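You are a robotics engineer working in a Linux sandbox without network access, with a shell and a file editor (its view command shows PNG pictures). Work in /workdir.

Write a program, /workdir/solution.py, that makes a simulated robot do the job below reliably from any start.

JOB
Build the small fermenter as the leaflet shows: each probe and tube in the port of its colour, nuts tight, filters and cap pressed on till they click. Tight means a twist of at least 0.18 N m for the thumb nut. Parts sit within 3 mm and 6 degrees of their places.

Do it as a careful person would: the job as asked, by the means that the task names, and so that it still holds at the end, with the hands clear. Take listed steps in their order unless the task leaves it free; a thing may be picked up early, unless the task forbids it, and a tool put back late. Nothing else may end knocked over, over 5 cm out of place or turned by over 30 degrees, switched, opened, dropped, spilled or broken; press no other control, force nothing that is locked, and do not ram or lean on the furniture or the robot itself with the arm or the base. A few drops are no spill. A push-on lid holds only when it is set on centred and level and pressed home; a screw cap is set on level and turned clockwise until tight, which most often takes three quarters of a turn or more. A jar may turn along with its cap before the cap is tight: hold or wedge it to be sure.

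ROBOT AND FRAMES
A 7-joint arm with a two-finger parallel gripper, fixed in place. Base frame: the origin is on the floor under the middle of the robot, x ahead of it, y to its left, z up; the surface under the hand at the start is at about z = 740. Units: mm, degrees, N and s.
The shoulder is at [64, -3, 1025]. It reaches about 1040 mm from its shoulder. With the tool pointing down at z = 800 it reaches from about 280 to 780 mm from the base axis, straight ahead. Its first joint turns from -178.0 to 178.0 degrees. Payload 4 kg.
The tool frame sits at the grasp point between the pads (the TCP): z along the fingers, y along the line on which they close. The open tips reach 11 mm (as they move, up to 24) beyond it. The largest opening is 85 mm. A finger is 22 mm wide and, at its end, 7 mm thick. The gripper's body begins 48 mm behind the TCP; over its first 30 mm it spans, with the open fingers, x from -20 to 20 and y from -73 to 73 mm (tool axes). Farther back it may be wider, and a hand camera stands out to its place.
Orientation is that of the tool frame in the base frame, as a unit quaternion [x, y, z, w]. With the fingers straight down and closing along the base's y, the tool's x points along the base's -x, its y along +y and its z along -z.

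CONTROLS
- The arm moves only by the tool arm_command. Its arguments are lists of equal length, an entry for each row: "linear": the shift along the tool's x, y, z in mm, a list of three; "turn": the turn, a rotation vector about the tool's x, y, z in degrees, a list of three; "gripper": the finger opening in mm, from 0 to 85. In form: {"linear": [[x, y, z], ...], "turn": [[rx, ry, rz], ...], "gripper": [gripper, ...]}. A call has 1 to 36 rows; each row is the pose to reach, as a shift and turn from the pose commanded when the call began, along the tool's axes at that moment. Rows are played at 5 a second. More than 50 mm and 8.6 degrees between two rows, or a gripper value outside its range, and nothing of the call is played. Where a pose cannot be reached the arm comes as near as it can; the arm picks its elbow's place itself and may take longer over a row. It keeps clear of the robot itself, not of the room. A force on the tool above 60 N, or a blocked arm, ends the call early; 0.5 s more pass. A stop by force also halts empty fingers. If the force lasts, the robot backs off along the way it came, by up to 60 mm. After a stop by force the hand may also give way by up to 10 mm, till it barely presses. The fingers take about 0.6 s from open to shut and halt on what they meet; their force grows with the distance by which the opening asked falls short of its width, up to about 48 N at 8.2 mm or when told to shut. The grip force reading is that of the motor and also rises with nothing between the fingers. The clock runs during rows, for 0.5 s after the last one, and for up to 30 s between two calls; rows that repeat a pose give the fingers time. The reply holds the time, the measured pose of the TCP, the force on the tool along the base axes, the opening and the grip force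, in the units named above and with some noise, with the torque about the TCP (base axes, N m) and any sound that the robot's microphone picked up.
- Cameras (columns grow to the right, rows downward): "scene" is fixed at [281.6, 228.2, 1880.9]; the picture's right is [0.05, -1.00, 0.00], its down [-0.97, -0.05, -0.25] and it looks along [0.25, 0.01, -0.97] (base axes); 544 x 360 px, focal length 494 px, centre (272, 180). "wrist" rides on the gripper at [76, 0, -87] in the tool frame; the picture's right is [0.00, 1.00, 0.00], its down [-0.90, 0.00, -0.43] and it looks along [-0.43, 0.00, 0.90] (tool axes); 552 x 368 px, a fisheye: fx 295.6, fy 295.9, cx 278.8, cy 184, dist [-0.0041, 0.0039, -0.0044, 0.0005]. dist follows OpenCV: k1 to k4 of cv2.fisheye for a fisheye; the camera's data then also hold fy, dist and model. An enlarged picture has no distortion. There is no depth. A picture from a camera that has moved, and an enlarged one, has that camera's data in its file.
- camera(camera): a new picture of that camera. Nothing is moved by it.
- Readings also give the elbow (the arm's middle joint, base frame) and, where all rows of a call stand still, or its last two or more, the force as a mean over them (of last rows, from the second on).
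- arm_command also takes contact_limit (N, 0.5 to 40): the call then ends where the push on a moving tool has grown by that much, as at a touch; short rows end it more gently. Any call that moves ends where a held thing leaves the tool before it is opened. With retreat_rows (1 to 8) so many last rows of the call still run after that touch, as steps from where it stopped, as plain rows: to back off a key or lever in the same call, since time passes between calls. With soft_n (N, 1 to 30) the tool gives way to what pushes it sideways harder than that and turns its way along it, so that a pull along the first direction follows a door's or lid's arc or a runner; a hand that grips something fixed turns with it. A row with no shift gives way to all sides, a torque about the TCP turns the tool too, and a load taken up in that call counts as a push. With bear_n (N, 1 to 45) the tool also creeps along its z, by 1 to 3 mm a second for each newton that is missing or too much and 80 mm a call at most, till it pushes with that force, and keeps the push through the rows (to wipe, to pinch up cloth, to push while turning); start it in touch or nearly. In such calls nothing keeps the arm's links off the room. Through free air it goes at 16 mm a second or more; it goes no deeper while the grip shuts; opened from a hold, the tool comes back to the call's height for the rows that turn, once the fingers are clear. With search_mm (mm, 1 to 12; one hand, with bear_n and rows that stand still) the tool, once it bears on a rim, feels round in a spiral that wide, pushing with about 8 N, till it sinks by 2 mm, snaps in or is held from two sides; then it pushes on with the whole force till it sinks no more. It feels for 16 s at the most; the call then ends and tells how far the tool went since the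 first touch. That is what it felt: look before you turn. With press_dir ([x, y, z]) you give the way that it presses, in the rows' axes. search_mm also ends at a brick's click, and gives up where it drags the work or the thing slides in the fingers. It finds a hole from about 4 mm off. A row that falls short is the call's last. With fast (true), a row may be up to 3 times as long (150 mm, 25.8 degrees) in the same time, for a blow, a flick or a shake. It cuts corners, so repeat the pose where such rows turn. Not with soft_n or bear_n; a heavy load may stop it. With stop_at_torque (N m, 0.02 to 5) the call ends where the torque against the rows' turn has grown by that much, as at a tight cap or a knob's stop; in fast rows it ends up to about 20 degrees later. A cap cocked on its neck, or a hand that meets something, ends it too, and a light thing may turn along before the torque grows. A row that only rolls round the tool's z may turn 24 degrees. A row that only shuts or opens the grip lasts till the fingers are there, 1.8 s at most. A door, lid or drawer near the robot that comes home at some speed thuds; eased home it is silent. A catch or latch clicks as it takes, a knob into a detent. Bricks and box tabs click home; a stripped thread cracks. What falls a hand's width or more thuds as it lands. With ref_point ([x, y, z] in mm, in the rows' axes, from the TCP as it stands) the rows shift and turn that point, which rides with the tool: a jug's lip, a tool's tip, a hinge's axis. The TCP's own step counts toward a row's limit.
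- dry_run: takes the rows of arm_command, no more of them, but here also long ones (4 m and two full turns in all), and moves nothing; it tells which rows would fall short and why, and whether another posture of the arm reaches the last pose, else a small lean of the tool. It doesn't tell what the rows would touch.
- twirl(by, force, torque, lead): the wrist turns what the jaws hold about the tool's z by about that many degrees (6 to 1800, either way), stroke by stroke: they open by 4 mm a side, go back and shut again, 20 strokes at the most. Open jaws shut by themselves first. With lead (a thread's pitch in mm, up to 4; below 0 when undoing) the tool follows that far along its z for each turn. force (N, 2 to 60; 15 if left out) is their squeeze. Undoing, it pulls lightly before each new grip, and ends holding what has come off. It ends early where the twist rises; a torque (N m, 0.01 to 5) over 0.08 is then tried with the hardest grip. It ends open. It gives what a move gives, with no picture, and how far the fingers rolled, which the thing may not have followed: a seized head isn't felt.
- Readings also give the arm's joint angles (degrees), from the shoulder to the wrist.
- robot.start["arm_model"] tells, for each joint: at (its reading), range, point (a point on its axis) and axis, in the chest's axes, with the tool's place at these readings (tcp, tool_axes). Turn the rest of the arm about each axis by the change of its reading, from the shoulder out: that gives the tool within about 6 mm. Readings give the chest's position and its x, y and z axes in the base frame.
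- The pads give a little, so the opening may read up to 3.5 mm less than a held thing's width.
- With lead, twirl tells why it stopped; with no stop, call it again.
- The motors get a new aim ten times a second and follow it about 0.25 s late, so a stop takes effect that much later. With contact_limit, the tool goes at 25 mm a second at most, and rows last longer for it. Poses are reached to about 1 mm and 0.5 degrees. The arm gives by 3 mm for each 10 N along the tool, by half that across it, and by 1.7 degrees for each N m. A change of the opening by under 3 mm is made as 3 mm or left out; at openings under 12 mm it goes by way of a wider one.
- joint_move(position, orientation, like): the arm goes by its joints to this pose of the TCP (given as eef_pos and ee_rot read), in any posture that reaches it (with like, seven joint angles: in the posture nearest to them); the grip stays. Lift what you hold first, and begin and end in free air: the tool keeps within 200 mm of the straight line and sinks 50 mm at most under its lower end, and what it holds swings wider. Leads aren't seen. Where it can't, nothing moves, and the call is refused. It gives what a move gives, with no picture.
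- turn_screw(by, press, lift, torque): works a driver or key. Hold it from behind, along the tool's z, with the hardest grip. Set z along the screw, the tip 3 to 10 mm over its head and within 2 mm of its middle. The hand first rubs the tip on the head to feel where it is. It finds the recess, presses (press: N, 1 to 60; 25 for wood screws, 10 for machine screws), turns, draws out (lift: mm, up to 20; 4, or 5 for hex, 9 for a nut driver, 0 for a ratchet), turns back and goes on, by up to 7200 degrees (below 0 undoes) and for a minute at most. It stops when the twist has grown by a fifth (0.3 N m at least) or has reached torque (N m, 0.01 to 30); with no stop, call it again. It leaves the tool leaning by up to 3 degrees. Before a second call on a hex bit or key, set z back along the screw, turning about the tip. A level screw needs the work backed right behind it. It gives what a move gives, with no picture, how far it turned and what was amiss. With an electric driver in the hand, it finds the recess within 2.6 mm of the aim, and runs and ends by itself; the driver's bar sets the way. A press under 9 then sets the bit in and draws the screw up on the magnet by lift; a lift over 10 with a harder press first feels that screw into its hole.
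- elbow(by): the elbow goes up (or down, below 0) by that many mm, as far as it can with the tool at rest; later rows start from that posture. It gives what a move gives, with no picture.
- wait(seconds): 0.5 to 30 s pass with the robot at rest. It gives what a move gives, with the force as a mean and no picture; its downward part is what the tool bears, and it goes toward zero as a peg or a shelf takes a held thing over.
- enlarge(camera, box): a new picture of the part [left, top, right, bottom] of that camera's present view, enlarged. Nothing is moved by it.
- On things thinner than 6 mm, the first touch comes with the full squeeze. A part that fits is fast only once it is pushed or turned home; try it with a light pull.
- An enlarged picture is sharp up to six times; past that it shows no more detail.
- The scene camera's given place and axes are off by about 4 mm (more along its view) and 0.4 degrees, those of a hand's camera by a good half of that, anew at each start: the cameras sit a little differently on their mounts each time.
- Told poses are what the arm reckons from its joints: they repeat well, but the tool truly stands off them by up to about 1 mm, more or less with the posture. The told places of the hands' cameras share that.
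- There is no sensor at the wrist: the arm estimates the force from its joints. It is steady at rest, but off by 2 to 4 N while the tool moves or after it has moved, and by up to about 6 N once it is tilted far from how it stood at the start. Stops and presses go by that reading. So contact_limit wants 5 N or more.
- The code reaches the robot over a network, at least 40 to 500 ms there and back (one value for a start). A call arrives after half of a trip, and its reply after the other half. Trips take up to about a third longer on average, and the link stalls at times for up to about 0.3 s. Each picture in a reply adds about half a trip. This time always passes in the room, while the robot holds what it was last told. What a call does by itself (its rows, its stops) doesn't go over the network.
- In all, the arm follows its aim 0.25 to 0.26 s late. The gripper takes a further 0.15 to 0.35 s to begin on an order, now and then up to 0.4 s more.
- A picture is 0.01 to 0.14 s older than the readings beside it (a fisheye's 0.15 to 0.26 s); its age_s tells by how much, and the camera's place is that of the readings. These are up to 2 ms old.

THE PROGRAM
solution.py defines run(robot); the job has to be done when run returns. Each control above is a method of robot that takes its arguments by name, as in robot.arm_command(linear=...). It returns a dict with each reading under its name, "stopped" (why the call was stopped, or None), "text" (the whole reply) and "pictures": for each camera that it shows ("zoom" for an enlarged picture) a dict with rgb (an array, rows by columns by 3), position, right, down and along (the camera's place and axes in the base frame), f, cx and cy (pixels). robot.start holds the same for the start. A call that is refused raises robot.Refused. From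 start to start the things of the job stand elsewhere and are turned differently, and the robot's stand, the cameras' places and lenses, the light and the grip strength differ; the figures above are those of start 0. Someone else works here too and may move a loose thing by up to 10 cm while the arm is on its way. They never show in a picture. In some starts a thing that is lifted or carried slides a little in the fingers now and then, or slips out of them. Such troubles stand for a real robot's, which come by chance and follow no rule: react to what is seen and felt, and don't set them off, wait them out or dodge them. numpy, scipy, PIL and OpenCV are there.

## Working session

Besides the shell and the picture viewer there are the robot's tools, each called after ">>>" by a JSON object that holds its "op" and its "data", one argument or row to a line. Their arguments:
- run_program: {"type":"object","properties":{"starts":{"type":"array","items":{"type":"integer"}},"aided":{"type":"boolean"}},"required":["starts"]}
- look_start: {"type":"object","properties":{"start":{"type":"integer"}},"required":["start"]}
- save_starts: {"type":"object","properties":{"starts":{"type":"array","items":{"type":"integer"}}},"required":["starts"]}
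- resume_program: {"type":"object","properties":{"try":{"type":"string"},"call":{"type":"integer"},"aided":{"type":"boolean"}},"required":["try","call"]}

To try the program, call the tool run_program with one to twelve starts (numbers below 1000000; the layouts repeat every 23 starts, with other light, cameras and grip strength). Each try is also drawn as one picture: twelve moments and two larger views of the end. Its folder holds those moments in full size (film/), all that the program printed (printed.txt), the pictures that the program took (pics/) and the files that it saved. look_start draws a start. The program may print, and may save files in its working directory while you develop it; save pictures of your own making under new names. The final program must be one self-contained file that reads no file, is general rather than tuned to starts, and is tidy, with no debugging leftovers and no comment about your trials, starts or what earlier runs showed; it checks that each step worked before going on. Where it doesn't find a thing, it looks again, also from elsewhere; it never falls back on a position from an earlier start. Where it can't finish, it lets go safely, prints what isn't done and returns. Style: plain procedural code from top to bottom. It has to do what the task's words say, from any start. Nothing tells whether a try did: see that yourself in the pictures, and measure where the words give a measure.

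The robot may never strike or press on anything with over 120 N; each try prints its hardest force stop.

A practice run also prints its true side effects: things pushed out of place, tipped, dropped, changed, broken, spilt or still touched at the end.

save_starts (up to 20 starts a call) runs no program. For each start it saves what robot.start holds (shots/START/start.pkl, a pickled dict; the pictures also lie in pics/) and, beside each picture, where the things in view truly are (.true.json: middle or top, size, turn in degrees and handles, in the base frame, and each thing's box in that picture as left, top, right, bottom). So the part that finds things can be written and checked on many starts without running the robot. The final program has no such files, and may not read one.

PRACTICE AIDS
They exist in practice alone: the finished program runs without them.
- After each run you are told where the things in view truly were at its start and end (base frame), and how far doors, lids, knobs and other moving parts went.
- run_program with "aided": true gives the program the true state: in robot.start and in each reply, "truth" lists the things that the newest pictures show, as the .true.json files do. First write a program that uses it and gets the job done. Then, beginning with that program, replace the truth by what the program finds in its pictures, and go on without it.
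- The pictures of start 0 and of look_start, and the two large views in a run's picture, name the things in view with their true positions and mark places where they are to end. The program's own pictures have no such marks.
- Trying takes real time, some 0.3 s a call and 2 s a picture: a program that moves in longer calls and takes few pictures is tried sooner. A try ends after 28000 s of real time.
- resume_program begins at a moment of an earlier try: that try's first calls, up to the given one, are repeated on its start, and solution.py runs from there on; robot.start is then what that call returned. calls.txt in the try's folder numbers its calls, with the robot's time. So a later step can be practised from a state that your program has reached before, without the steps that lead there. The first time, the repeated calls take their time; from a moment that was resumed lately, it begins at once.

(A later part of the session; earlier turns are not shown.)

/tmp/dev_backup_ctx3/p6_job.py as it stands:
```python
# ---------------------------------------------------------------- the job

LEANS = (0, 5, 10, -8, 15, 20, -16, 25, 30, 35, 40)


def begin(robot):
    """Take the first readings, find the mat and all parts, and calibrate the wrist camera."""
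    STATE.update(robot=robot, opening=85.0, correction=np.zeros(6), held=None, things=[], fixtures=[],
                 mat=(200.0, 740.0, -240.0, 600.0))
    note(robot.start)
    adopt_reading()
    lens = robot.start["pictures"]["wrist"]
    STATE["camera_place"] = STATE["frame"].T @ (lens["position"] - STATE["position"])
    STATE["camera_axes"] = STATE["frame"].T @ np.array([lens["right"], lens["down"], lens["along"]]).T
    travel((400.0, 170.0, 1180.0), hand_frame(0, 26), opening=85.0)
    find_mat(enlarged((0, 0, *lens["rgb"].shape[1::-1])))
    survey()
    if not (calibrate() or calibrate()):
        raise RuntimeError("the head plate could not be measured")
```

```bash
cd /workdir; cat dev/p4_close.py dev/p5_hand.py
```

```text
# ---------------------------------------------------------------- what stands where

def things(kind=None, where=("loose", "fitted")):
    return [t for t in STATE["things"] if t["where"] in where and kind in (None, t["kind"])]


def the(kind):
    return things(kind, ("loose", "held", "fitted"))[0]


def at(thing, offset):
    """A place given in a thing's own axes; for the vessel and the plate, x points to the triangle."""
    return thing["foot"] + thing["frame"] @ np.asarray(offset, float)


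def yaw_of(thing):
    return bearing(thing["frame"][:, 0])


def columns_of(thing):
    """Upright tubes that together hold a thing."""
    kind = thing["kind"]
    if kind == "vessel":
        tubes = [((0, 0, 12), 0, 85), ((0, 0, 40), 0, 11), ((0, 0, 105), 50, 66)]
        tubes += [(polar(STUD_CIRCLE, a, 136), 0, 4) for a in STUDS]
    elif kind == "gasket":
        tubes = [((0, 0, 5), 52, 67)]
    else:
        tubes = [((0, 0, 13), 0, 22)] if kind == "impeller" else []
        tubes += [(polar(PORT_CIRCLE, a, 16), 0, 12) for a in PORTS.values()] if kind == "plate" else []
        widest = 0
        for r, z in SHAPES[kind]["outer"][::-1]:
            if r > widest:
                tubes, widest = tubes + [((0, 0, z), 0, r)], r
    return [(*at(thing, top)[:2], inner, outer, at(thing, top)[2]) for top, inner, outer in tubes]


def obstacles(but=None):
    return STATE["fixtures"] + [c for thing in things() if thing is not but for c in columns_of(thing)]


# ---------------------------------------------------------------- measuring things from near by

SLIDING = np.eye(6)[[0, 1]]
SLIDING_AND_TURNING = np.eye(6)[[0, 1, 5]]
SLIDING_AND_TIPPING = np.eye(6)[[0, 1, 3, 4]]
KEYED = {"plate": 360, "vessel": 360, "impeller": 60}


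def triangle(foot, frame, base, z):
    corners = [foot + frame @ corner for corner in ((base, 10, z), (base, -10, z), (base + 14, 0, z))]
    return np.vstack([segment(corners[i - 1], corners[i], 0.7) for i in range(3)])


def keyed_edges(kind, foot, frame):
    """The edges that tell how a thing is turned."""
    axis = frame[:, 2]
    if kind == "plate":
        edges = [circle(foot + frame @ polar(STUD_CIRCLE, a, 10), 4.7, axis, 0.7) for a in STUDS]
        edges += [circle(foot + frame @ polar(PORT_CIRCLE, a, z), r, axis, 2.5) for a in PORTS.values()
                  for r, z in ((8.5, 16), (12.05, 15.5))]
        return np.vstack(edges + [triangle(foot, frame, 63.5, 10)])
    if kind == "vessel":
        edges = [circle(foot + frame @ polar(STUD_CIRCLE, a, z), r, axis, 0.7) for a in STUDS
                 for r, z in ((2.8, 136), (4, 134.8))]
        return np.vstack(edges + [triangle(foot, frame, 65.2, 12.2)])
    return np.vstack([segment(foot + frame @ spin(a) @ (13, side, 13), foot + frame @ spin(a) @ (22, side, 13))
                      for a in range(0, 360, 60) for side in (-0.8, 0.8)])


def seen_edges(kind, foot, frame, pic, others=()):
    """A part's edges as this picture would show them, with the hand and other things in the way."""
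    eye, shape = pic["position"], SHAPES[kind]
    edges = outline(shape, foot, frame[:, 2], eye)
    if kind in KEYED:
        edges = np.vstack([edges, unhidden(keyed_edges(kind, foot, frame), eye, [(shape, foot, frame[:, 2])])])
    if kind in RACK and the(kind)["where"] == "loose":
        edges = edges[edges[:, 2] > TABLE + RACK_TOP]
    edges = unhidden(edges, eye, [(SHAPES[t["kind"]], t["foot"], t["frame"][:, 2]) for t in others])
    if len(edges) and (kind != pic["held"] or radius_of(kind) > 30):
        edges = edges[sample(fingers_mask(pic), project(pic, edges[:, :3])) > 0.5]
    return edges


def model_of(kind, pic, others=()):
    return lambda foot, frame: seen_edges(kind, foot, frame, pic, others)


def neighbours(thing, pic):
    """The things that may hide part of this one in a picture."""
    sight = unit(pic["position"] - thing["foot"])
    near = []
    for other in things(where=("loose", "held", "fitted")):
        offset = at(other, (0, 0, height_of(other["kind"]) / 2)) - thing["foot"]
        if other is not thing and np.linalg.norm(np.cross(offset, sight)) < radius_of(thing["kind"]) + 100:
            near.append(other)
    return near


def colour_share(pic, kind, foot, frame):
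    """How much of a part's face has the colour that it should have."""
    if "patch" not in SHAPES[kind]:
        return 1.0
    inner, outer, z, colour = SHAPES[kind]["patch"]
    points = np.vstack([circle(foot + z * frame[:, 2], r, frame[:, 2]) for r in np.linspace(inner, outer, 4)[1:]])
    points = in_view(pic, points)[:, :3]
    return float(colour_match(sample(pic["rgb"], project(pic, points)), colour).mean()) if len(points) else 0.0


def best_yaw(pic, kind, foot):
    blur = max(1.0, 1.2 * pixels_per_mm(pic, foot))
    return max(np.arange(0, KEYED[kind], 1.5), key=lambda a: agreement(pic, keyed_edges(kind, foot, spin(a)), blur))


def measure(thing, pic, reach, turned=False):
    """Fit a thing that stands upright at its known height. Returns its foot, its frame and the agreement."""
    kind, foot, frame = thing["kind"], thing["foot"], spin(yaw_of(thing))
    model = model_of(kind, pic, neighbours(thing, pic))
    if kind in RACK:
        return fit(pic, model, foot, frame, SLIDING_AND_TIPPING, [4, 4, 0.2, 0.2], reach)
    if kind not in KEYED:
        return fit(pic, model, foot, frame, SLIDING, [5, 5], reach)
    if turned:
        foot = fit(pic, lambda f, r: outline(SHAPES[kind], f, UP, pic["position"]), foot, frame, SLIDING, [5, 5], reach)[0]
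        frame, reach = spin(best_yaw(pic, kind, foot)), 3
    return fit(pic, model, foot, frame, SLIDING_AND_TURNING, [5, 5, 5], reach)


def sighted(thing, pic, reach, turned=False):
    """Measure a thing in a picture and, if it is really there, keep its place."""
    foot, frame, score = measure(thing, pic, reach, turned)
    if score < 0.3 or colour_share(pic, thing["kind"], foot, frame) < 0.3:
        return False
    thing.update(foot=foot, frame=frame)
    return True


def snap_of(thing, margin):
    kind = thing["kind"]
    return snap(at(thing, (0, 0, 0.6 * height_of(kind))), max(radius_of(kind), 0.35 * height_of(kind)) + margin)


def nearest_picture(pics, point):
    return min(pics, key=lambda pic: np.linalg.norm(project(pic, point) - np.array(pic["rgb"].shape[1::-1]) * (0.5, 0.42)))


def stand_columns(pic, gasket):
    """Where the rails of the gasket's stand run out under it."""
    points = np.array([at(gasket, polar(r, a)) for r in (36, 42, 47, 71, 76) for a in range(0, 360, 4)])
    rails = colour_match(sample(pic["rgb"], project(pic, points)), "white") > 0.5
    return [(x, y, 0, 2.5, z) for x, y, z in points[rails]]


def survey(swivel=0.0):
    """Look over the whole mat and take stock of all that is not yet fitted."""
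    near, far, right, left = STATE["mat"]
    ys = np.linspace(right + 135, left - 135, 4)
    spots = [(near + 140, y) for y in ys] + [(far - 105, y) for y in ys[::-1]]
    pics = [pic for pic in (look_from_above((x, y, TABLE + 10), 400, 205, swivel) for x, y in spots) if pic]
    STATE["things"] = things(where=("fitted",))
    fitted = [thing["kind"] for thing in things()]
    if len(set(RACK) - set(fitted)) > 1:
        STATE["rack"] = find_rack(pics, [kind for kind in RACK if kind not in fitted and kind != "shaft"])
    origin, yaw = STATE["rack"]
    STATE["things"] += [dict(kind=kind, foot=origin + spin(yaw) @ (*hole, 0), frame=LEVEL, where="loose")
                        for kind, hole in RACK.items() if kind not in fitted]
    STATE["fixtures"] = [(*(origin + spin(yaw) @ (v, u, 0))[:2], 0, 30, TABLE + RACK_TOP)
                         for v in (3, 45) for u in (-75, -37, 0, 37, 75)]
    for thing in things(where=("loose",)):
        sighted(thing, nearest_picture(pics, at(thing, (0, 0, 70))), 9)
    for kind, count in LOOSE.items():
        for _, foot in candidates(pics, kind, (near - 10, far + 25, right - 10, left + 10), count - fitted.count(kind)):
            thing, pic = dict(kind=kind, foot=foot, frame=LEVEL, where="loose"), nearest_picture(pics, foot)
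            STATE["things"].append(thing)
            sighted(thing, pic, 6, turned=True)
            STATE["fixtures"] += stand_columns(pic, thing) if kind == "gasket" else []


def seek(thing):
    """Look for a thing round the place where it was last seen, from above; true if it is found."""
    kind, (x, y, _) = thing["kind"], thing["foot"]
    pic = look_from_above(at(thing, (0, 0, height_of(kind) / 2)), 330 + radius_of(kind), 150 + radius_of(kind))
    if pic is None or kind in RACK:
        return pic is not None and sighted(thing, snap_of(thing, 25), 15)
    for _, foot in candidates([pic], kind, (x - 125, x + 125, y - 125, y + 125), 2, but=thing):
        guess = dict(thing, foot=foot)
        thing["where"] = "sought"
        found = sighted(guess, snap_of(guess, 15), 8, turned=True)
        thing["where"] = guess["where"]
        if found:
            thing.update(guess)
            return True
    return False


def shift_assembly(base, foot, frame):
    """Move the vessel and all that is fitted to it, so that one of them, the base, gets a new pose."""
    turn, origin = spin(bearing(frame[:, 0]) - yaw_of(base)), base["foot"]
    for thing in things(where=("fitted",)):
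        thing.update(foot=foot + turn @ (thing["foot"] - origin), frame=turn @ thing["frame"])


def resight(pic):
    """Measure anew where the vessel stands, by itself and its head plate; false if it isn't seen there."""
    vessel = the("vessel")
    edges = np.vstack([seen_edges(t["kind"], t["foot"], t["frame"], pic, neighbours(t, pic))
                       for t in [vessel] + things("plate", ("fitted",))])
    places, directions = (edges[:, :3] - vessel["foot"]) @ vessel["frame"], edges[:, 3:] @ vessel["frame"]
    foot, frame, score = fit(pic, lambda f, r: np.hstack([f + places @ r.T, directions @ r.T]), vessel["foot"],
                             vessel["frame"], SLIDING_AND_TURNING, [4, 4, 2], 4)
    if score < 0.3 or len(edges) < 40:
        return False
    shift_assembly(vessel, foot, frame)
    return True


def find_assembly():
    """Look at the vessel from above; if it isn't where it was, look round for it, from several sides."""
    vessel = the("vessel")
    base = (things("plate", ("fitted",)) + [vessel])[0]
    for swivel in (0, 50, -50, 25):
        pic = look_from_above(at(vessel, (0, 0, 100)), 330 if STATE["held"] else 240, 105, swivel)
        if pic and resight(pic):
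            return
        pic = look_from_above(at(vessel, (0, 0, 60)), 400, 220, swivel)
        foot, frame, score = measure(base, pic, 115, turned=True) if pic else (None, None, 0.0)
        if score > 0.3:
            shift_assembly(base, foot, frame)
    raise RuntimeError("the vessel was not found")


def calibrate():
    """Find how the wrist camera truly sits, from views of the head plate from several sides."""
    plate, views = the("plate"), []
    marks = np.array([polar(STUD_CIRCLE, a, 10) for a in (0, *STUDS)] + [polar(PORT_CIRCLE, a, 16) for a in PORTS.values()])
    for distance, swivel in ((320, 0), (190, 0), (200, 75), (320, 75), (200, -75), (320, -75), (180, 35), (180, -35)):
        pic = look_from_above(at(plate, (0, 0, 10)), distance, 100, swivel)
        if pic is not None:
            foot, frame, score = fit(pic, lambda f, r: keyed_edges("plate", f, r), plate["foot"], plate["frame"],
                                     np.eye(6), [5, 5, 5, 1, 1, 2], 10)
            if score > 0.5:
                views.append((pic, project(pic, foot + marks @ frame.T)))
            else:
                views.clear()
                seek(plate)
    if len(views) < 4:
        return False

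    def misfit(x):
        parts = [x[:6] / (2.5, 2.5, 3.5, 0.3, 0.3, 0.3), [(x[8] - TABLE) / 0.7], x[10:] / 0.25]
        for (pic, uv), slack in zip(views, x[10:].reshape(-1, 3)):
            parts.append((project(corrected(pic, x[:6]), x[6:9] + slack + marks @ spin(x[9]).T) - uv).ravel() / 0.3)
        return np.concatenate(parts)

    best = least_squares(misfit, np.r_[np.zeros(6), plate["foot"], yaw_of(plate), np.zeros(3 * len(views))]).x
    if np.abs(best[10:]).max() > 1.5:
        return False
    STATE["correction"] = best[:6]
    plate.update(foot=np.array([best[6], best[7], TABLE]), frame=spin(best[9]))
    return True


# ---------------------------------------------------------------- choosing a grip

def grip_pose(kind, foot, heading, lean, offset=(0, 0)):
    """The pose of the hand that holds an upright part there; offset shifts the part along the tool's x and y."""
    width, low = GRIPS[kind]
    frame, slope = hand_frame(heading, lean), np.sin(np.radians(lean))
    across = offset[0] - np.clip(25 * slope, -6.5, 6.5)
    crossing = low + 11 * abs(slope) + across * slope
    return foot + crossing * UP - frame @ (across, offset[1], tip_depth(width)), frame


def pose_cost(position, frame, opening, rise, columns, wanted=5.0):
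    """How poor a pose is, for the arm there and higher up, and for the room round the hand on its way out."""
    over = position + rise * UP
    cost = max(awkwardness(position, frame), awkwardness(over, frame))
    if cost == np.inf:
        return cost
    room, top = hand_clearance(position, frame, opening, columns), gate(over, frame, TABLE + 240)
    if room > 0.5 and span(over, top) > 5:
        room = min([room] + [hand_clearance(p, frame, opening, columns) for p in np.linspace(over, top, 6)[1:5]])
    return cost + (max(0.0, wanted - room) / 1.2) ** 2 + max(0.0, 15 - room) / 30 if room > 0.5 else np.inf


def plan_grip(thing, seat, rise, fall=0.0, turn=None):
    """The best way to take a part and bring it to a seat that it enters from rise mm higher; None if there is none.

    With fall, the hand may stay up to that far over the seat. With turn, the part has to arrive turned by so much."""
    kind, columns = thing["kind"], obstacles(but=thing)
    width, low = GRIPS[kind]
    headings = np.arange(0, 360, 10.0)
    takes = yaw_of(thing) + 90 + np.arange(0, 360, 60.0) if kind == "impeller" else headings - (turn or 0)
    offsets = [(0, 0)] if kind in KEYED else [(0, 0), (3.5, 0), (-3.5, 0)]
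    offsets = [(0, 59.5), (0, -59.5)] if kind == "gasket" else offsets
    best = dict(cost=np.inf)
    for lean, offset in itertools.product(LEANS, offsets):
        base = (lean / 14) ** 2 + (0.6 if lean < 0 else 0.0) + (offset[0] / 3) ** 2
        if base >= best["cost"]:
            continue
        taking = np.array([pose_cost(*grip_pose(kind, thing["foot"], h, lean, offset), width + 14,
                                     height_of(kind) - low + HOVER, columns) for h in takes])
        for height in np.arange(0, fall + 1, 3.0):
            if base + taking.min() + height / 8 >= best["cost"]:
                break
            giving = np.array([pose_cost(*grip_pose(kind, seat + height * UP, h, lean, offset), width + 6,
                                         rise - height, columns) for h in headings])
            i, j = (np.argmin(taking), np.argmin(giving)) if turn is None else [np.argmin(taking + giving)] * 2
            cost = base + taking[i] + giving[j] + height / 8
            if cost < best["cost"]:
                best = dict(cost=cost, lean=lean, offset=offset, take=takes[i], give=headings[j], fall=height)
    return best if best["cost"] < np.inf else None


# ---------------------------------------------------------------- taking, holding and letting go

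def feel(position, frame=None, limit=8.0, step=4.0):
    """Move gently to a pose; true if it is reached without meeting anything."""
    return not move(position, frame, step=step, contact_limit=limit)["stopped"]


def set_opening(opening):
    return move(opening=opening)["opening"]


def follow_hand():
    """Keep the place of the held part up with the hand."""
    thing = STATE["held"]
    if thing:
        thing.update(foot=STATE["position"] + STATE["frame"] @ thing["grip"][0], frame=STATE["frame"] @ thing["grip"][1])


def note_grip(thing, foot, frame):
    thing.update(foot=foot, frame=frame, grip=(STATE["frame"].T @ (foot - STATE["position"]), STATE["frame"].T @ frame))


def take(thing, plan):
    """Go over a part, look at it once more, shut the fingers on it and lift it; false if it is not as planned."""
    kind, before, yaw = thing["kind"], thing["foot"], yaw_of(thing)
    width, low = GRIPS[kind]
    position, frame = grip_pose(kind, before, plan["take"], plan["lean"], plan["offset"])
    over = position + (height_of(kind) - low + HOVER) * UP
    travel(over, frame, opening=min(85.0, width + 14))
    if not sighted(thing, snap_of(thing, 14), 10, turned=kind == "impeller"):
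        return False
    turned = wrap((yaw_of(thing) - yaw) * 360 / KEYED[kind]) * KEYED[kind] / 360 if kind in KEYED else 0.0
    if span(before, thing["foot"]) > 7 or abs(turned) > 6:
        return False
    middle = at(thing, (0, 0, low + 8))
    home = (np.r_[middle[:2], thing["foot"][2]], plan["take"] + turned, plan["lean"])
    position, frame = grip_pose(kind, *home, plan["offset"])
    move(position + (height_of(kind) - low + 6) * UP, frame, step=10.0)
    if not feel(position, step=5.0) and STATE["position"][2] > position[2] + 2.5:
        move(over, step=15.0)
        return False
    move(position, rest=1)
    if not width - 4.5 < set_opening(width - 10) < width + 2:
        set_opening(width + 14)
        move(over, step=15.0)
        return False
    STATE["held"] = thing
    thing.update(where="held", home=home)
    note_grip(thing, thing["foot"], thing["frame"])
    thing["grip"][0][1] += plan["offset"][1] - (STATE["frame"].T @ (middle - STATE["position"]))[1]
    move(position + (RACK_TOP + 8 if kind in RACK else 25) * UP, step=8.0)
    return True


def check_load():
    """Measure how the held part now sits between the fingers, where it may have slid; false if it isn't seen there."""
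    thing = STATE["held"]
    follow_hand()
    kind = thing["kind"]
    pic = snap(at(thing, (0, 0, height_of(kind) / 2)), max(radius_of(kind), 0.4 * height_of(kind)) + 14)
    model, (x, y, z) = model_of(kind, pic), STATE["frame"].T
    pinch = STATE["position"] + (tip_depth(GRIPS[kind][0]) - 8) * z
    freedoms = [np.r_[axis, 0, 0, 0] for axis in (x, y, z)]
    freedoms += [np.r_[np.cross(np.radians(axis), thing["foot"] - pinch), axis] for axis in (x, y)]
    freedoms += [np.r_[0, 0, 0, UP]] if kind == "plate" else []
    tipping = 1.0 if kind in RACK else 0.3
    firm = fit(pic, model, thing["foot"], thing["frame"], freedoms, [0.5, 0.5, 0.2, tipping, tipping, 1][:len(freedoms)], 0)
    starts = []
    for angle in np.arange(-20, 21, 2.5):
        turn = Rotation.from_rotvec(angle * y, degrees=True).as_matrix()
        foot, frame = pinch + turn @ (firm[0] - pinch), turn @ firm[1]
        edges = model(foot, frame)
        shift = best_shift(pic, edges, x, z, 11)
        starts.append((agreement(pic, edges + np.r_[shift, 0, 0, 0], 1.5) - abs(angle) / 400, foot + shift, frame))
    slid = fit(pic, model, *max(starts, key=lambda start: start[0])[1:], freedoms, [2, 1, 2, 1, 2, 2][:len(freedoms)], 0)
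    foot, frame, score = slid if slid[2] > firm[2] + 0.07 else firm
    if score > 0.3:
        note_grip(thing, foot, frame)
    return score > 0.3


def carrying_pose(foot, heading, lean, yaw=None):
    """The pose of the hand that puts the held part upright on a place."""
    place, axes = STATE["held"]["grip"]
    frame = hand_frame(heading, lean)
    frame = Rotation.align_vectors([UP], [frame @ axes[:, 2]])[0].as_matrix() @ frame
    if yaw is not None:
        frame = spin(yaw - bearing(frame @ axes[:, 0])) @ frame
    return foot - frame @ place, frame


def let_go(where, foot):
    """Open the fingers a little and draw the hand up, clear of the part."""
    follow_hand()
    thing, STATE["held"] = STATE["held"], None
    width, low = GRIPS[thing["kind"]]
    thing.update(where=where, frame=spin(yaw_of(thing)), foot=foot)
    set_opening(width + 6)
    move(gate(STATE["aim"], STATE["aim_frame"], STATE["aim"][2] + height_of(thing["kind"]) - low + 28), step=10.0, rest=1)


def set_down(foot, heading, lean):
    """Stand the held part on a place and let go of it."""
    rise = HOVER + (RACK_TOP if STATE["held"]["kind"] in RACK else 0)
    travel(*carrying_pose(foot + rise * UP, heading, lean))
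    check_load()
    move(*carrying_pose(foot + (rise - 12) * UP, heading, lean), step=8.0)
    feel(*carrying_pose(foot - UP, heading, lean), limit=10.0, step=3.0)
    let_go("loose", foot)


def free_place(thing):
    """A place near a part that is easy to reach and has plenty of room round it."""
    near, far, right, left = STATE["mat"]
    columns = np.array(obstacles(but=thing))

    def cost(place):
        gap = np.min(np.hypot(columns[:, 0] - place[0], columns[:, 1] - place[1]) - columns[:, 3])
        crowding = max(0.0, 90 - gap) + max(0.0, 200 - span(place, the("vessel")["foot"]))
        return crowding + max(0.0, abs(span(place, SHOULDER) - 490) - 110) + span(place, thing["foot"]) / 20

    places = itertools.product(np.arange(near + 60, far - 90, 15.0), np.arange(right + 80, left - 80, 15.0), [TABLE])
    return np.array(min(places, key=cost))


def put_aside(thing, place, turn=None):
    """Move a loose part to a place from which it is easier to fit; false if it could not be taken."""
    plan = plan_grip(thing, place, HOVER, turn=turn)
    if not plan or not take(thing, plan):
        return False
    set_down(place, plan["give"], plan["lean"])
    return True
```

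```bash
cd /workdir; cat dev/p6_job.py; cat dev/hooks.py
```

```text
# ---------------------------------------------------------------- bringing a part to its seat

def seat_of(step):
    _, angle, radius, height, _, _ = step
    return at(the("vessel"), polar(radius, angle, height))


def snap_assembly():
    return snap(at(the("vessel"), (0, 0, 115 if things("gasket", ("fitted",)) else 75)), 100)


def find_again(thing, attempt):
    """Look for a part round its last place, or else take stock of the whole mat from another side."""
    if attempt % 3 == 2 or not seek(thing):
        survey((0.0, 35.0, -35.0)[attempt % 3])


def helpful_turn(plate, step, turn, cost):
    """By how much to turn the head plate where it lies, if that eases its way to the vessel; else None."""
    best = (cost - 3, None)
    for part in (50, -50, 90, -90, 140, -140):
        first = plan_grip(plate, plate["foot"], HOVER, turn=part)
        second = first and plan_grip(plate, seat_of(step), step[4] + HOVER, turn=turn - part)
        if second and first["cost"] / 2 + second["cost"] < best[0]:
            best = (first["cost"] / 2 + second["cost"], part)
    return best[1]


def clear_round_vessel():
    """Move aside the parts that the hand could hardly get at once the head plate is on."""
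    vessel = the("vessel")
    for thing in things(where=("loose",)):
        if thing["kind"] not in (*RACK, "plate") and span(thing["foot"], vessel["foot"]) < 260:
            place = free_place(thing)
            STATE["fixtures"] += [(*vessel["foot"][:2], 0, 83, TABLE + 135), (*vessel["foot"][:2], 0, 55, TABLE + 210)]
            plan = plan_grip(thing, place, HOVER)
            del STATE["fixtures"][-2:]
            if (not plan or plan["cost"] > 12) and not put_aside(thing, place) and seek(thing):
                put_aside(thing, free_place(thing))


def fetch(step):
    """Take a loose part for a step and lift it. Returns the plan for its grip."""
    kind, _, _, _, mouth, fall = step
    for attempt in range(8):
        for thing in sorted(things(kind, ("loose",)), key=lambda t: span(t["foot"], SHOULDER)):
            turn = yaw_of(the("vessel")) - yaw_of(thing) if kind == "plate" else None
            plan = plan_grip(thing, seat_of(step), mouth + HOVER, fall, turn)
            if plan:
                break
        cost = plan["cost"] if plan else np.inf
        part = helpful_turn(thing, step, turn, cost) if kind == "plate" and cost > 12 else None
        if part:
            put_aside(thing, thing["foot"], part)
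        elif plan:
            if kind == "plate":
                travel(*grip_pose(kind, seat_of(step) + (mouth + HOVER) * UP, plan["give"], plan["lean"]), opening=85.0)
                resight(snap_assembly())
            if take(thing, plan):
                return plan
        elif kind not in (*RACK, "plate", "gasket"):
            put_aside(thing, free_place(thing))
        find_again(thing, attempt)
    raise RuntimeError("the %s could not be taken" % kind)


def insert(step, plan):
    """Bring the held part over its seat and feel it in, beside the aim too if it jams; true if it went in."""
    kind, mouth, thing = step[0], step[4], STATE["held"]

    def pose(height, aside=np.zeros(3)):
        yaw = yaw_of(the("vessel")) if kind == "plate" else None
        return carrying_pose(seat_of(step) + aside + height * UP, plan["give"], plan["lean"], yaw)

    def height_left():
        follow_hand()
        return thing["foot"][2] - seat_of(step)[2]

    travel(*pose(mouth + HOVER))
    for limit, depth, ring in ((9.0, 1.2, 0.0), (14.0, 5.0, 1.3), (14.0, 5.0, 2.5)):
        check_load()
        if kind != "plate" and not resight(snap_assembly()):
            find_assembly()
            travel(*pose(mouth + HOVER))
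        start = mouth + 5
        for aside in [np.zeros(3)] + [polar(ring, a) for a in (0, 180, 60, 240, 120, 300) if ring]:
            move(*pose(start, aside), step=8.0, rest=1)
            feel(*pose(plan["fall"] or -depth, aside), limit=limit, step=3.0)
            if height_left() < plan["fall"] + 2.0:
                return True
            start = height_left() + 4
            move(*pose(start, aside), step=3.0)
        move(*pose(mouth + HOVER), step=8.0, rest=2)
    return False


def in_place(thing, pic):
    """Whether a picture shows a fitted part on its seat."""
    kind = thing["kind"]
    foot, frame, score = measure(thing, pic, 2, turned=kind == "impeller")
    return score > 0.3 and span(foot, thing["foot"]) < 2.0 and colour_share(pic, kind, foot, frame) > 0.25


def confirm(thing):
    """Look at a part that has been let go on its seat, from other sides too if need be."""
    if resight(snap_assembly()) and in_place(thing, snap_of(thing, 14)):
        return True
    for swivel in (0, 60, -60):
        pic = look_from_above(at(the("vessel"), (0, 0, 115)), 230, 100, swivel)
        if pic and resight(pic) and in_place(thing, snap_of(thing, 14)):
            return True
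    return False


# ---------------------------------------------------------------- tightening and pressing

def plan_strokes(nut, place):
    """The lean, first heading and length of the longest easy clockwise stroke round a nut."""
    columns, outward, best = obstacles(but=nut), bearing(place - SHOULDER), (-np.inf, None)
    for lean in (0, 6, 9, 12, 15, 18, 21, 25):
        ends = []
        for way in (5, -5):
            angle = 0
            while abs(angle) < 145:
                position, frame = grip_pose("nut", place, outward + angle, lean)
                if stretch(position, frame) > LONGEST_STRETCH - 8 or pose_cost(position, frame, 34, 0, columns, 0) > 12:
                    break
                angle += way
            ends.append(angle - np.sign(way) * 5)
        if ends[0] - ends[1] - 3 * lean > best[0] and ends[0] - ends[1] > 50:
            best = (ends[0] - ends[1] - 3 * lean, (lean, outward + ends[0], ends[0] - ends[1] - 15))
    if best[1] is None:
        raise RuntimeError("a nut is out of reach for turning")
    return best[1]


def turn_nut(place, lean, heading, stroke, pace):
    """One stroke on a nut, from and back to a heading; returns how far the hand turned before the twist stopped it."""
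    width = GRIPS["nut"][0]
    set_opening(width - 10)
    stopped = turn_about(place, -stroke, PITCH * stroke / 360, pace, stop_at_torque=TIGHT)["stopped"]
    turned = (heading - bearing(STATE["aim_frame"][:, 0]) + 20) % 360 - 20
    if stopped:
        turn_about(place, -np.clip(stroke + 15 - turned, 1, PROOF))
    set_opening(width + 8)
    behind = min(turned + PROOF, stroke) if stopped else stroke
    move(*grip_pose("nut", place - PITCH * behind / 360 * UP, heading - behind, lean))
    turn_about(place, behind, -PITCH * behind / 360, pace)
    return turned


def tighten(nut):
    """Turn a nut down stroke by stroke, until three strokes in a row are soon stopped by its twist."""
    width, low = GRIPS["nut"]
    lean, heading, stroke = plan_strokes(nut, nut["foot"] + (1 - low) * UP)
    position, frame = grip_pose("nut", nut["foot"] + 20 * UP, heading - stroke / 2, lean)
    travel(gate(position, frame, position[2]), frame, opening=width + 8)
    if not resight(snap_assembly()):
        raise RuntimeError("the vessel was not seen before a nut was turned")
    place = nut["foot"] + (1.4 - low) * UP
    if not feel(*grip_pose("nut", place, heading - stroke / 2, lean)):
        move(*grip_pose("nut", place, heading - stroke / 2, lean))
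    turn_about(place, stroke / 2)
    total, resisted = 0.0, 0
    while resisted < 3 and total < 1.7 * 360 * THREAD_RUN / PITCH:
        turned = turn_nut(place, lean, heading, stroke, 8.4 if lean or resisted else 23.0)
        resisted = resisted + 1 if turned < min(50, stroke - 5) else 0
        total += max(turned, 60)
    turn_about(place, -stroke / 2)
    move(gate(STATE["aim"], STATE["aim_frame"], STATE["aim"][2] + 35), step=10.0, rest=1)
    nut["foot"] = nut["foot"] - THREAD_RUN * UP
    if resisted < 3 or not confirm(nut):
        raise RuntimeError("a nut did not come tight on the head plate")


def clicked():
    return "snap" in STATE["heard"] or "click" in STATE["heard"]


def press_home(thing):
    """Press a cap or a filter down with the finger tips, harder and harder, till it clicks."""
    face, opening = PUSH_ON[thing["kind"]]
    columns, poses = obstacles(but=thing), []
    for lean, heading in itertools.product((0, 6, 10, 14, 20), range(0, 360, 15)):
        frame = hand_frame(heading, lean)
        offset = face * UP - frame @ (-11 if lean else 0, 0, tip_depth(opening))
        poses.append((pose_cost(thing["foot"] + offset, frame, opening, HOVER, columns) + (lean / 8) ** 2, offset, frame))
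    for cost, offset, frame in sorted(poses, key=lambda pose: pose[0])[:3]:
        if clicked() or cost == np.inf:
            break
        travel(thing["foot"] + offset + HOVER * UP, frame, opening=opening)
        resight(snap_assembly())
        position = thing["foot"] + offset
        move(position + 9 * UP, step=8.0)
        feel(position - UP, step=3.0)
        for depth in np.arange(3.0, 48.0, 2.5):
            if clicked() or STATE["reading"]["force"][2] > 50 or STATE["position"][2] < position[2] - 5:
                break
            if move(position - depth * UP, step=1.3, rest=1)["stopped"]:
                break
        move(position + (HOVER + 15) * UP, step=6.0, rest=1)
    thing["foot"] = thing["foot"] - UP
    if not clicked():
        raise RuntimeError("the %s did not click" % thing["kind"])


# ---------------------------------------------------------------- the job

def lose_load():
    """Note that the part has left the fingers; it is to be sought under the place where that happened."""
    follow_hand()
    thing, STATE["held"] = STATE["held"], None
    thing.update(where="loose", foot=np.r_[thing["foot"][:2], floor_of(thing["kind"])], frame=spin(yaw_of(thing)))
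    return thing


def install(step):
    """Do one step of the leaflet, anew if the part is lost on the way or won't go in."""
    for attempt in range(5):
        try:
            if step[0] == "plate":
                clear_round_vessel()
            plan = fetch(step)
            thing, STATE["heard"] = STATE["held"], ""
            if not insert(step, plan):
                set_down(*thing["home"])
                find_assembly()
                continue
        except LookupError:
            find_again(lose_load(), attempt)
            continue
        let_go("fitted", seat_of(step))
        if not confirm(thing):
            print("The %s went in by feel but was not made out on its seat." % step[0])
        if step[0] == "nut":
            tighten(thing)
        if step[0] in PUSH_ON:
            press_home(thing)
        return
    raise RuntimeError("the %s could not be fitted" % step[0])


def begin(robot):
    """Take the first readings, find the mat and all parts, and calibrate the wrist camera."""
    STATE.update(robot=robot, opening=85.0, correction=np.zeros(6), held=None, things=[], fixtures=[], heard="",
                 mat=(200.0, 740.0, -240.0, 600.0), aim=np.zeros(3), park=(np.array([400.0, 170.0, 1180.0]), hand_frame(0, 26)))
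    note(robot.start)
    lens = robot.start["pictures"]["wrist"]
    STATE["camera_place"] = STATE["frame"].T @ (lens["position"] - STATE["position"])
    STATE["camera_axes"] = STATE["frame"].T @ np.array([lens["right"], lens["down"], lens["along"]]).T
    travel(*STATE["park"], opening=85.0)
    find_mat(enlarged((0, 0, *lens["rgb"].shape[1::-1])))
    survey()
    if not (calibrate() or calibrate()):
        raise RuntimeError("the head plate could not be measured")
    the("vessel")["where"] = "fitted"
    find_assembly()


def withdraw():
    """Put back what is still held, and take the hand away."""
    try:
        if STATE["held"]:
            set_down(*STATE["held"]["home"])
        travel(*STATE["park"])
    except (LookupError, RuntimeError, STATE["robot"].Refused) as trouble:
        print("The hand could not be cleared away:", trouble)


def run(robot):
    left = list(STEPS)
    try:
        begin(robot)
        while left:
            install(left[0])
            left.pop(0)
    except (RuntimeError, robot.Refused) as trouble:
        print("Stopped, as %s. Not done: %s." % (trouble, ", ".join(step[0] for step in left)))
    withdraw()
# ================= dev hooks =================
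import pickle,time,base64,zlib
np.set_printoptions(legacy='1.25',suppress=True,linewidth=200,precision=2)
DEV=dict(calls=CALL0,n=0,log=open('log.txt','w'))
def log(*a):
    print('[%d t%.0f w%.0f]'%(DEV['calls'],STATE['reading']['clock'] if 'reading' in STATE else 0,time.time()%10000),*a,file=DEV['log'],flush=True)
def tilt(F): return np.degrees(F[:2,2])
class Spy:
    def __init__(s,r): s._r=r;s.Refused=r.Refused;s.start=r.start
    def __getattr__(s,name):
        f=getattr(s._r,name)
        def g(**k):
            DEV['calls']+=1
            try: r=f(**k)
            except s._r.Refused as e:
                DEV['calls']-=1;log('REFUSED',name,str(e)[:300]);raise
            ex={a:b for a,b in k.items() if a not in('linear','turn','gripper','position','orientation','like','box','camera')}
            txt=[l for l in r['text'].split('\n') if l and l.split(':')[0] not in('clock','eef_pos','ee_rot','force','moment','opening','grip_force','joint angles','elbow','chest position','chest axes','mean force') and not l.startswith('joints allow')]
            if r.get('truth'): DEV['truth']=r['truth']
            if name!='enlarge' and (ex and 'stop_at_torque' not in ex or r['stopped'] and 'stop_at_torque' not in ex or r.get('heard') or np.linalg.norm(r['force'])>15 or VERBOSE):
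                log('   ',name,ex,'pos',np.array(r['eef_pos']),'F',r['force'],'M',r.get('moment'),'op',r['opening'],' | '.join(txt)[:400])
            return r
        return g
_fit=fit
def fit(pic,model,foot,frame,*a,**k):
    f,F,s=_fit(pic,model,foot,frame,*a,**k)
    DEV['n']+=1;n=DEV['calls']
    im=pic['rgb'].copy()
    for u in project(pic,model(f,F)[:,:3])-.5:
        if abs(u).max()<5000:cv2.circle(im,(int(u[0]*8),int(u[1]*8)),5,(255,0,255),-1,cv2.LINE_AA,3)
    cv2.imwrite('f%03d_%03d.jpg'%(n,DEV['n']),im[...,::-1],[1,92])
    log('  fit f%03d_%03d'%(n,DEV['n']),f,'d',f-foot,'tilt',tilt(F),'yaw %.1f s %.2f'%(bearing(F[:,0]),s))
    return f,F,s
_enl=enlarged
def enlarged(box):
    p=_enl(box)
    q=dict(p,rgb=cv2.imencode('.jpg',p['rgb'],[1,97])[1],tcp=STATE['position'],F=STATE['frame'],things=STATE['things'],white=STATE.get('white'),corr=STATE['correction'],truth=DEV.get('truth'))
    pickle.dump(q,open('q%03d.pkl'%DEV['calls'],'wb'));return p
def checkpoint(name):
    pickle.dump((DEV['calls'],{k:v for k,v in STATE.items() if k not in('robot','reading')},{k:(v if k!='rgb' else v*0) for k,v in STATE['robot'].start['pictures']['wrist'].items()}),open('ck_%s.pkl'%name.replace(' ','_'),'wb'));log('== checkpoint',name)
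def restore(robot):
    _,st,lens=pickle.loads(zlib.decompress(base64.b64decode(RESUME)))
    STATE.update(st);STATE['robot']=robot;STATE.setdefault('heard','');STATE.setdefault('park',(np.array([400.0, 170.0, 1180.0]), hand_frame(0, 26)));note(robot.start)
    robot.start=dict(robot.start,pictures={'wrist':lens})
def traced(name,show=lambda r:r):
    f=globals()[name]
    def g(*a,**k):
        t=time.time();r=f(*a,**k);log(name,*[x['kind'] if isinstance(x,dict) and 'kind' in x else x for x in a if isinstance(x,str) or isinstance(x,dict) and 'kind' in x],'->',show(r),'%.1fs'%(time.time()-t));return r
    globals()[name]=g
traced('plan_grip',lambda r:r and {k:(round(float(v),1) if k!='offset' else v) for k,v in r.items()})
traced('resight');traced('confirm');traced('insert');traced('in_place');traced('plan_strokes');traced('helpful_turn');traced('put_aside');traced('find_assembly')
traced('take');traced('turn_nut',lambda r:round(r));traced('seek')
traced('calibrate',lambda r:(r,STATE['correction']))
traced('check_load',lambda r:(r,STATE['held']['grip'][0],Rotation.from_matrix(STATE['held']['grip'][1]).apply([0,0,1])*57.3))
traced('survey',lambda r:[(t['kind'],t['foot'][:2].round()) for t in STATE['things']])

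_install,_begin,_run=install,begin,run
def install(step):
    i=STEPS.index(step)
    if i<STATE.get('done',0): return
    log('==== step',i,step[0]);_install(step);STATE['done']=i+1;checkpoint('%02d'%i)
    if STOP==i: raise RuntimeError('dev stop')
def begin(robot):
    if RESUME: restore(robot)
    else: _begin(robot);checkpoint('begun')
STOP=None
def run(robot):
    try: _run(Spy(robot))
    except BaseException:
        import traceback;log(traceback.format_exc());raise
    log('END')
```

View /workdir/start0/pics/000_scene.png

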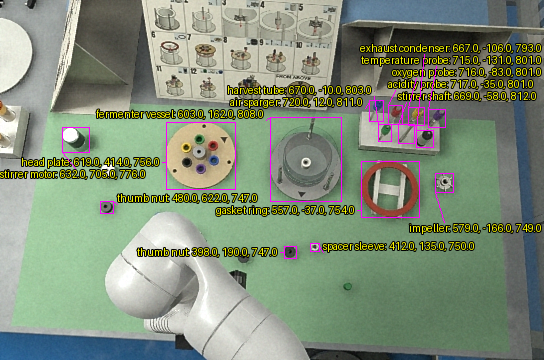

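```bash
cd /workdir; cat lg.sh; cat sm.py; cat dev/dl.py; cat dev/build.py; cat dev/ed.py; cat mont.py; ls runs | tail -30; df -h . | tail -1; python sm.py 026
```

```text
#!/bin/bash
# lg.sh run start from to [fit]
f=$(ls -d runs/$(printf %03d $1)_start$2)/log.txt
awk -v a=$3 -v b=$4 '{n=substr($1,2)+0; if($1 !~ /^\[/ || (n>=a && n<=b)) print}' $f | { [ -n "$5" ] && cat || grep -v "  fit "; } | sed -E 's/ w[0-9]+\]/]/; s/the force on the tool changed by as much as was asked.*/force/; s/the torque grew by the amount asked.*/torque/; s/arm_command //; s/ [0-9.]+s$//; s/  +/ /g; s/contact_limit/cl/; s/stop_at_torque/tq/' | cut -c1-200
"""sm.py run : one-line summary per start"""
import re,sys,glob
for d in sorted(glob.glob('/workdir/runs/%03d_*'%int(sys.argv[1])),key=lambda d:int(d.split('start')[1])):
    out=[];strokes=0
    for l in open(d+'/log.txt'):
        m=re.search(r'==== step (\d+) (.*)',l)
        if m: out.append('|%s@%s'%(m.group(2)[:3],l[1:].split()[0]))
        if re.search(r"limit': (9|14)",l): out.append('s' if 'stopped' in l else 'i')
        for k,t in (('-> False','F'),('] seek','seek'),('] survey','survey'),('put_aside','aside'),('find_assembly','FA'),('left the tool','SLIP'),('thud','THUD'),('crack','CRACK'),('Traceback','CRASH'),('plan_grip','P'),('] EVENT','E')):
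            if k in l:
                if t=='P':
                    m=re.search(r"'cost': ([\d.]+)",l)
                    if m and float(m.group(1))>12: out.append('c%.0f'%float(m.group(1)))
                elif t=='E': out.append('<'+l.split('EVENT ')[1].strip()+'>')
                else: out.append(t if t!='F' else l.split('] ')[1].split()[0]+'!')
        if 'check_load -> (False' in l: out.append('load!')
        m=re.search(r'F \[[^]]* ([\d.]+)\].*heard: snap',l)
        if m: out.append('*%.0f'%float(m.group(1)))
    s=' '.join(out);s=re.sub(r'\|\w+@\d+ i (?=\|)','.',s+' ')
    print(d.split('start')[1],s)
import pickle,glob,sys,time
sys.path.insert(0,'/workdir/dev')
from pk import sheet
for f in sorted(glob.glob('/workdir/dev/p[0-9]_*.py')): exec(compile(open(f).read(),f,'exec'))
np.set_printoptions(legacy='1.25',suppress=True,linewidth=200,precision=2)
STARTS=[0,1,2,3,4,5,6,7,11,13,16,19]
def load(n):
    mat,pics,truths,sp=pickle.load(open('/workdir/data/s%d.pkl'%n,'rb'))
    T={}
    for p in pics: p.update(opening=85,held=None)
    for t in truths:
        for x in (t['things'] if isinstance(t,dict) else t or []): T[(x['name'],tuple(x['centre']))]=x
    return mat,pics,list(T.values())
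def draw(pic,edges,up=2,im=None,col=(255,0,255)):
    im=cv2.resize(pic['rgb'],None,fx=up,fy=up,interpolation=cv2.INTER_CUBIC) if im is None else im
    for u in project(pic,edges[:,:3])*up-.5:
        if abs(u).max()<5000:cv2.circle(im,(int(u[0]*8),int(u[1]*8)),6,col,-1,cv2.LINE_AA,3)
    return im
STATE['camera_place']=np.array([75.65,0,-87.87]);STATE['camera_axes']=np.array([[0,1,0],[-.9028,0,-.4302],[-.4302,0,.9028]]).T
def q(run,n):
    p=pickle.load(open(glob.glob('/workdir/runs/%03d_*/q%03d.pkl'%(run,n))[0],'rb'));p['rgb']=cv2.imdecode(p['rgb'],1);return p
def use(p):
    STATE.update(things=p['things'],white=p['white'],position=p['tcp'],frame=p['F'],correction=p['corr'])
"""build.py [exp.py] [checkpoint.pkl] : dev build.  build.py final : clean build"""
import sys,glob,pickle,base64,zlib
src=''.join(open(f).read() for f in sorted(glob.glob('/workdir/dev/p[0-9]_*.py')))
a=sys.argv[1:]
if a!=['final']:
    ck=[x for x in a if x.endswith('.pkl')];ex=[x for x in a if x.endswith('.py')]
    n=pickle.load(open(ck[0],'rb'))[0] if ck else 0
    n+=sum(int(x) for x in a if x.lstrip('-').isdigit())
    src+='\nCALL0=%d\nVERBOSE=%d\nRESUME=%r\n'%(n,'v' in a,base64.b64encode(zlib.compress(open(ck[0],'rb').read())).decode() if ck else None)
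    src+=open('/workdir/dev/hooks.py').read()+''.join(open(x).read() for x in ex)
    if ck: print("resume at call",n)
open('/workdir/solution.py','w').write(src.rstrip('\n')+'\n')
compile(src,'solution.py','exec')
def sub(f,a,b):
    f='/workdir/dev/'+f;s=open(f).read();assert s.count(a)==1,(f,a,s.count(a));open(f,'w').write(s.replace(a,b))
def between(f,a,b,new):
    f='/workdir/dev/'+f;s=open(f).read();i=s.index(a);j=s.index(b,i) if b else len(s);open(f,'w').write(s[:i]+new+s[j:])
import sys
from PIL import Image, ImageDraw
def mont(files,out,cols=2,scale=1.0,label=True):
    ims=[Image.open(f).convert('RGB') for f in files]
    ims=[i.resize((int(i.width*scale),int(i.height*scale)),Image.LANCZOS) for i in ims]
    w=max(i.width for i in ims);h=max(i.height for i in ims)
    rows=(len(ims)+cols-1)//cols
    M=Image.new('RGB',(w*cols,h*rows))
    for k,i in enumerate(ims):
        M.paste(i,((k%cols)*w,(k//cols)*h))
        if label: ImageDraw.Draw(M).text(((k%cols)*w+3,(k//cols)*h+3),'/'.join(files[k].split('/')[-3:])[-34:],fill=(255,255,0))
    M.save(out)
if __name__=='__main__':
    mont(sys.argv[4:],sys.argv[1],int(sys.argv[2]),float(sys.argv[3]))
014_start0
015_start0
016_start0
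017_start0
018_start0
019_start0
020_start0
021_start0
022_start0
023_start0
023_start1
024_start0
024_start1
024_start11
024_start2
024_start5
024_start6
025_start1
026_start10
026_start12
026_start13
026_start14
026_start15
026_start16
026_start17
026_start3
026_start4
026_start7
026_start8
026_start9
/dev/vda        252G  3.9G   78G   5% /
3 survey FA ...|imp@122 SLIP seek take! seek i |gas@168 i in_place! ..|nut@309 s s s i .......|mot@631 SLIP THUD seek take! seek take! seek take! survey c22 take! seek! seek survey c22 take! seek! seek survey c22 take! survey c21 take! seek! seek survey c26 take! seek! seek survey 
4 survey seek FA ......|nut@193 SLIP THUD seek s s s i |nut@317 s s s i |nut@419 s i .|yel@542 i in_place! .....|cap@674 i i *26 |whi@717 i s s i *27 |blu@766 s s s i *28 
7 survey FA ......|nut@189 s s s s s s |nut@298 s s |nut@395 s s s s s s s s s s s s s s s insert! FA s s s s s s s s i ......|mot@720 s s s s s s s s s s s s s s s insert! FA take! seek s s s s s s i |cap@852 take! seek s s s i *16 |whi@908 c14 i *32 |blu@947 s s s i *19 
8 survey FA ................|cap@631 i *25 |whi@667 i *23 |blu@703 SLIP THUD seek! seek survey take! seek! seek survey take! seek! seek survey take! survey take! seek! seek survey take! seek! seek survey take! survey take! seek! seek survey take! seek! seek survey 
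9 survey FA .......|nut@286 s s s i ........|cap@635 i *14 |whi@669 i *31 |blu@707 s s s i *18 
10 survey FA |sha@60 s s i .....|nut@198 s s |nut@301 s s s s s s s s s s s s s s s insert! FA s s s i |nut@483 s s s i .......|cap@739 i i |whi@766 i *17 |blu@801 i s *0 
12 survey FA .|imp@80 take! seek i ..|gas@153 i in_place! in_place! in_place! in_place! confirm! |pla@188 i s s s s i s s s i |nut@242 s s s i |nut@351 s s s i |nut@455 s s s s |pur@565 s i ....|spa@676 take! seek s .|cap@729 s s i |whi@759 s s *25 |blu@801 s s s s s s s s s s i *16 
13 survey FA ........|nut@390 s i .......|cap@658 i *25 |whi@694 i *31 |blu@732 i s *2 
14 survey FA .|imp@82 SLIP seek i |sle@119 take! seek i ...|nut@217 s s s i |nut@327 s s s i |nut@430 s s s i |pur@532 c12 i |yel@553 i in_place! ..|har@622 SLIP seek i .|mot@682 c18 i |cap@703 i *15 |whi@737 i i *17 |blu@778 s s s i *26 SLIP 
15 survey FA ......|nut@188 s s s i .|nut@420 take! seek s s s i .......|cap@695 i *21 |whi@729 i *33 |blu@767 s s s i *25 
16 survey FA .......|nut@285 s s s i |nut@394 s s s i ......|mot@629 s s s s s s s s i |cap@680 s s i |whi@710 s *17 |blu@744 s s s s s s s s s s s *26 
17 survey FA ......|nut@188 s s s i |nut@296 s s s i |nut@398 s s s i .......|cap@653 s s s i *14 |whi@698 i *24 |blu@734 i s s i *17 
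```

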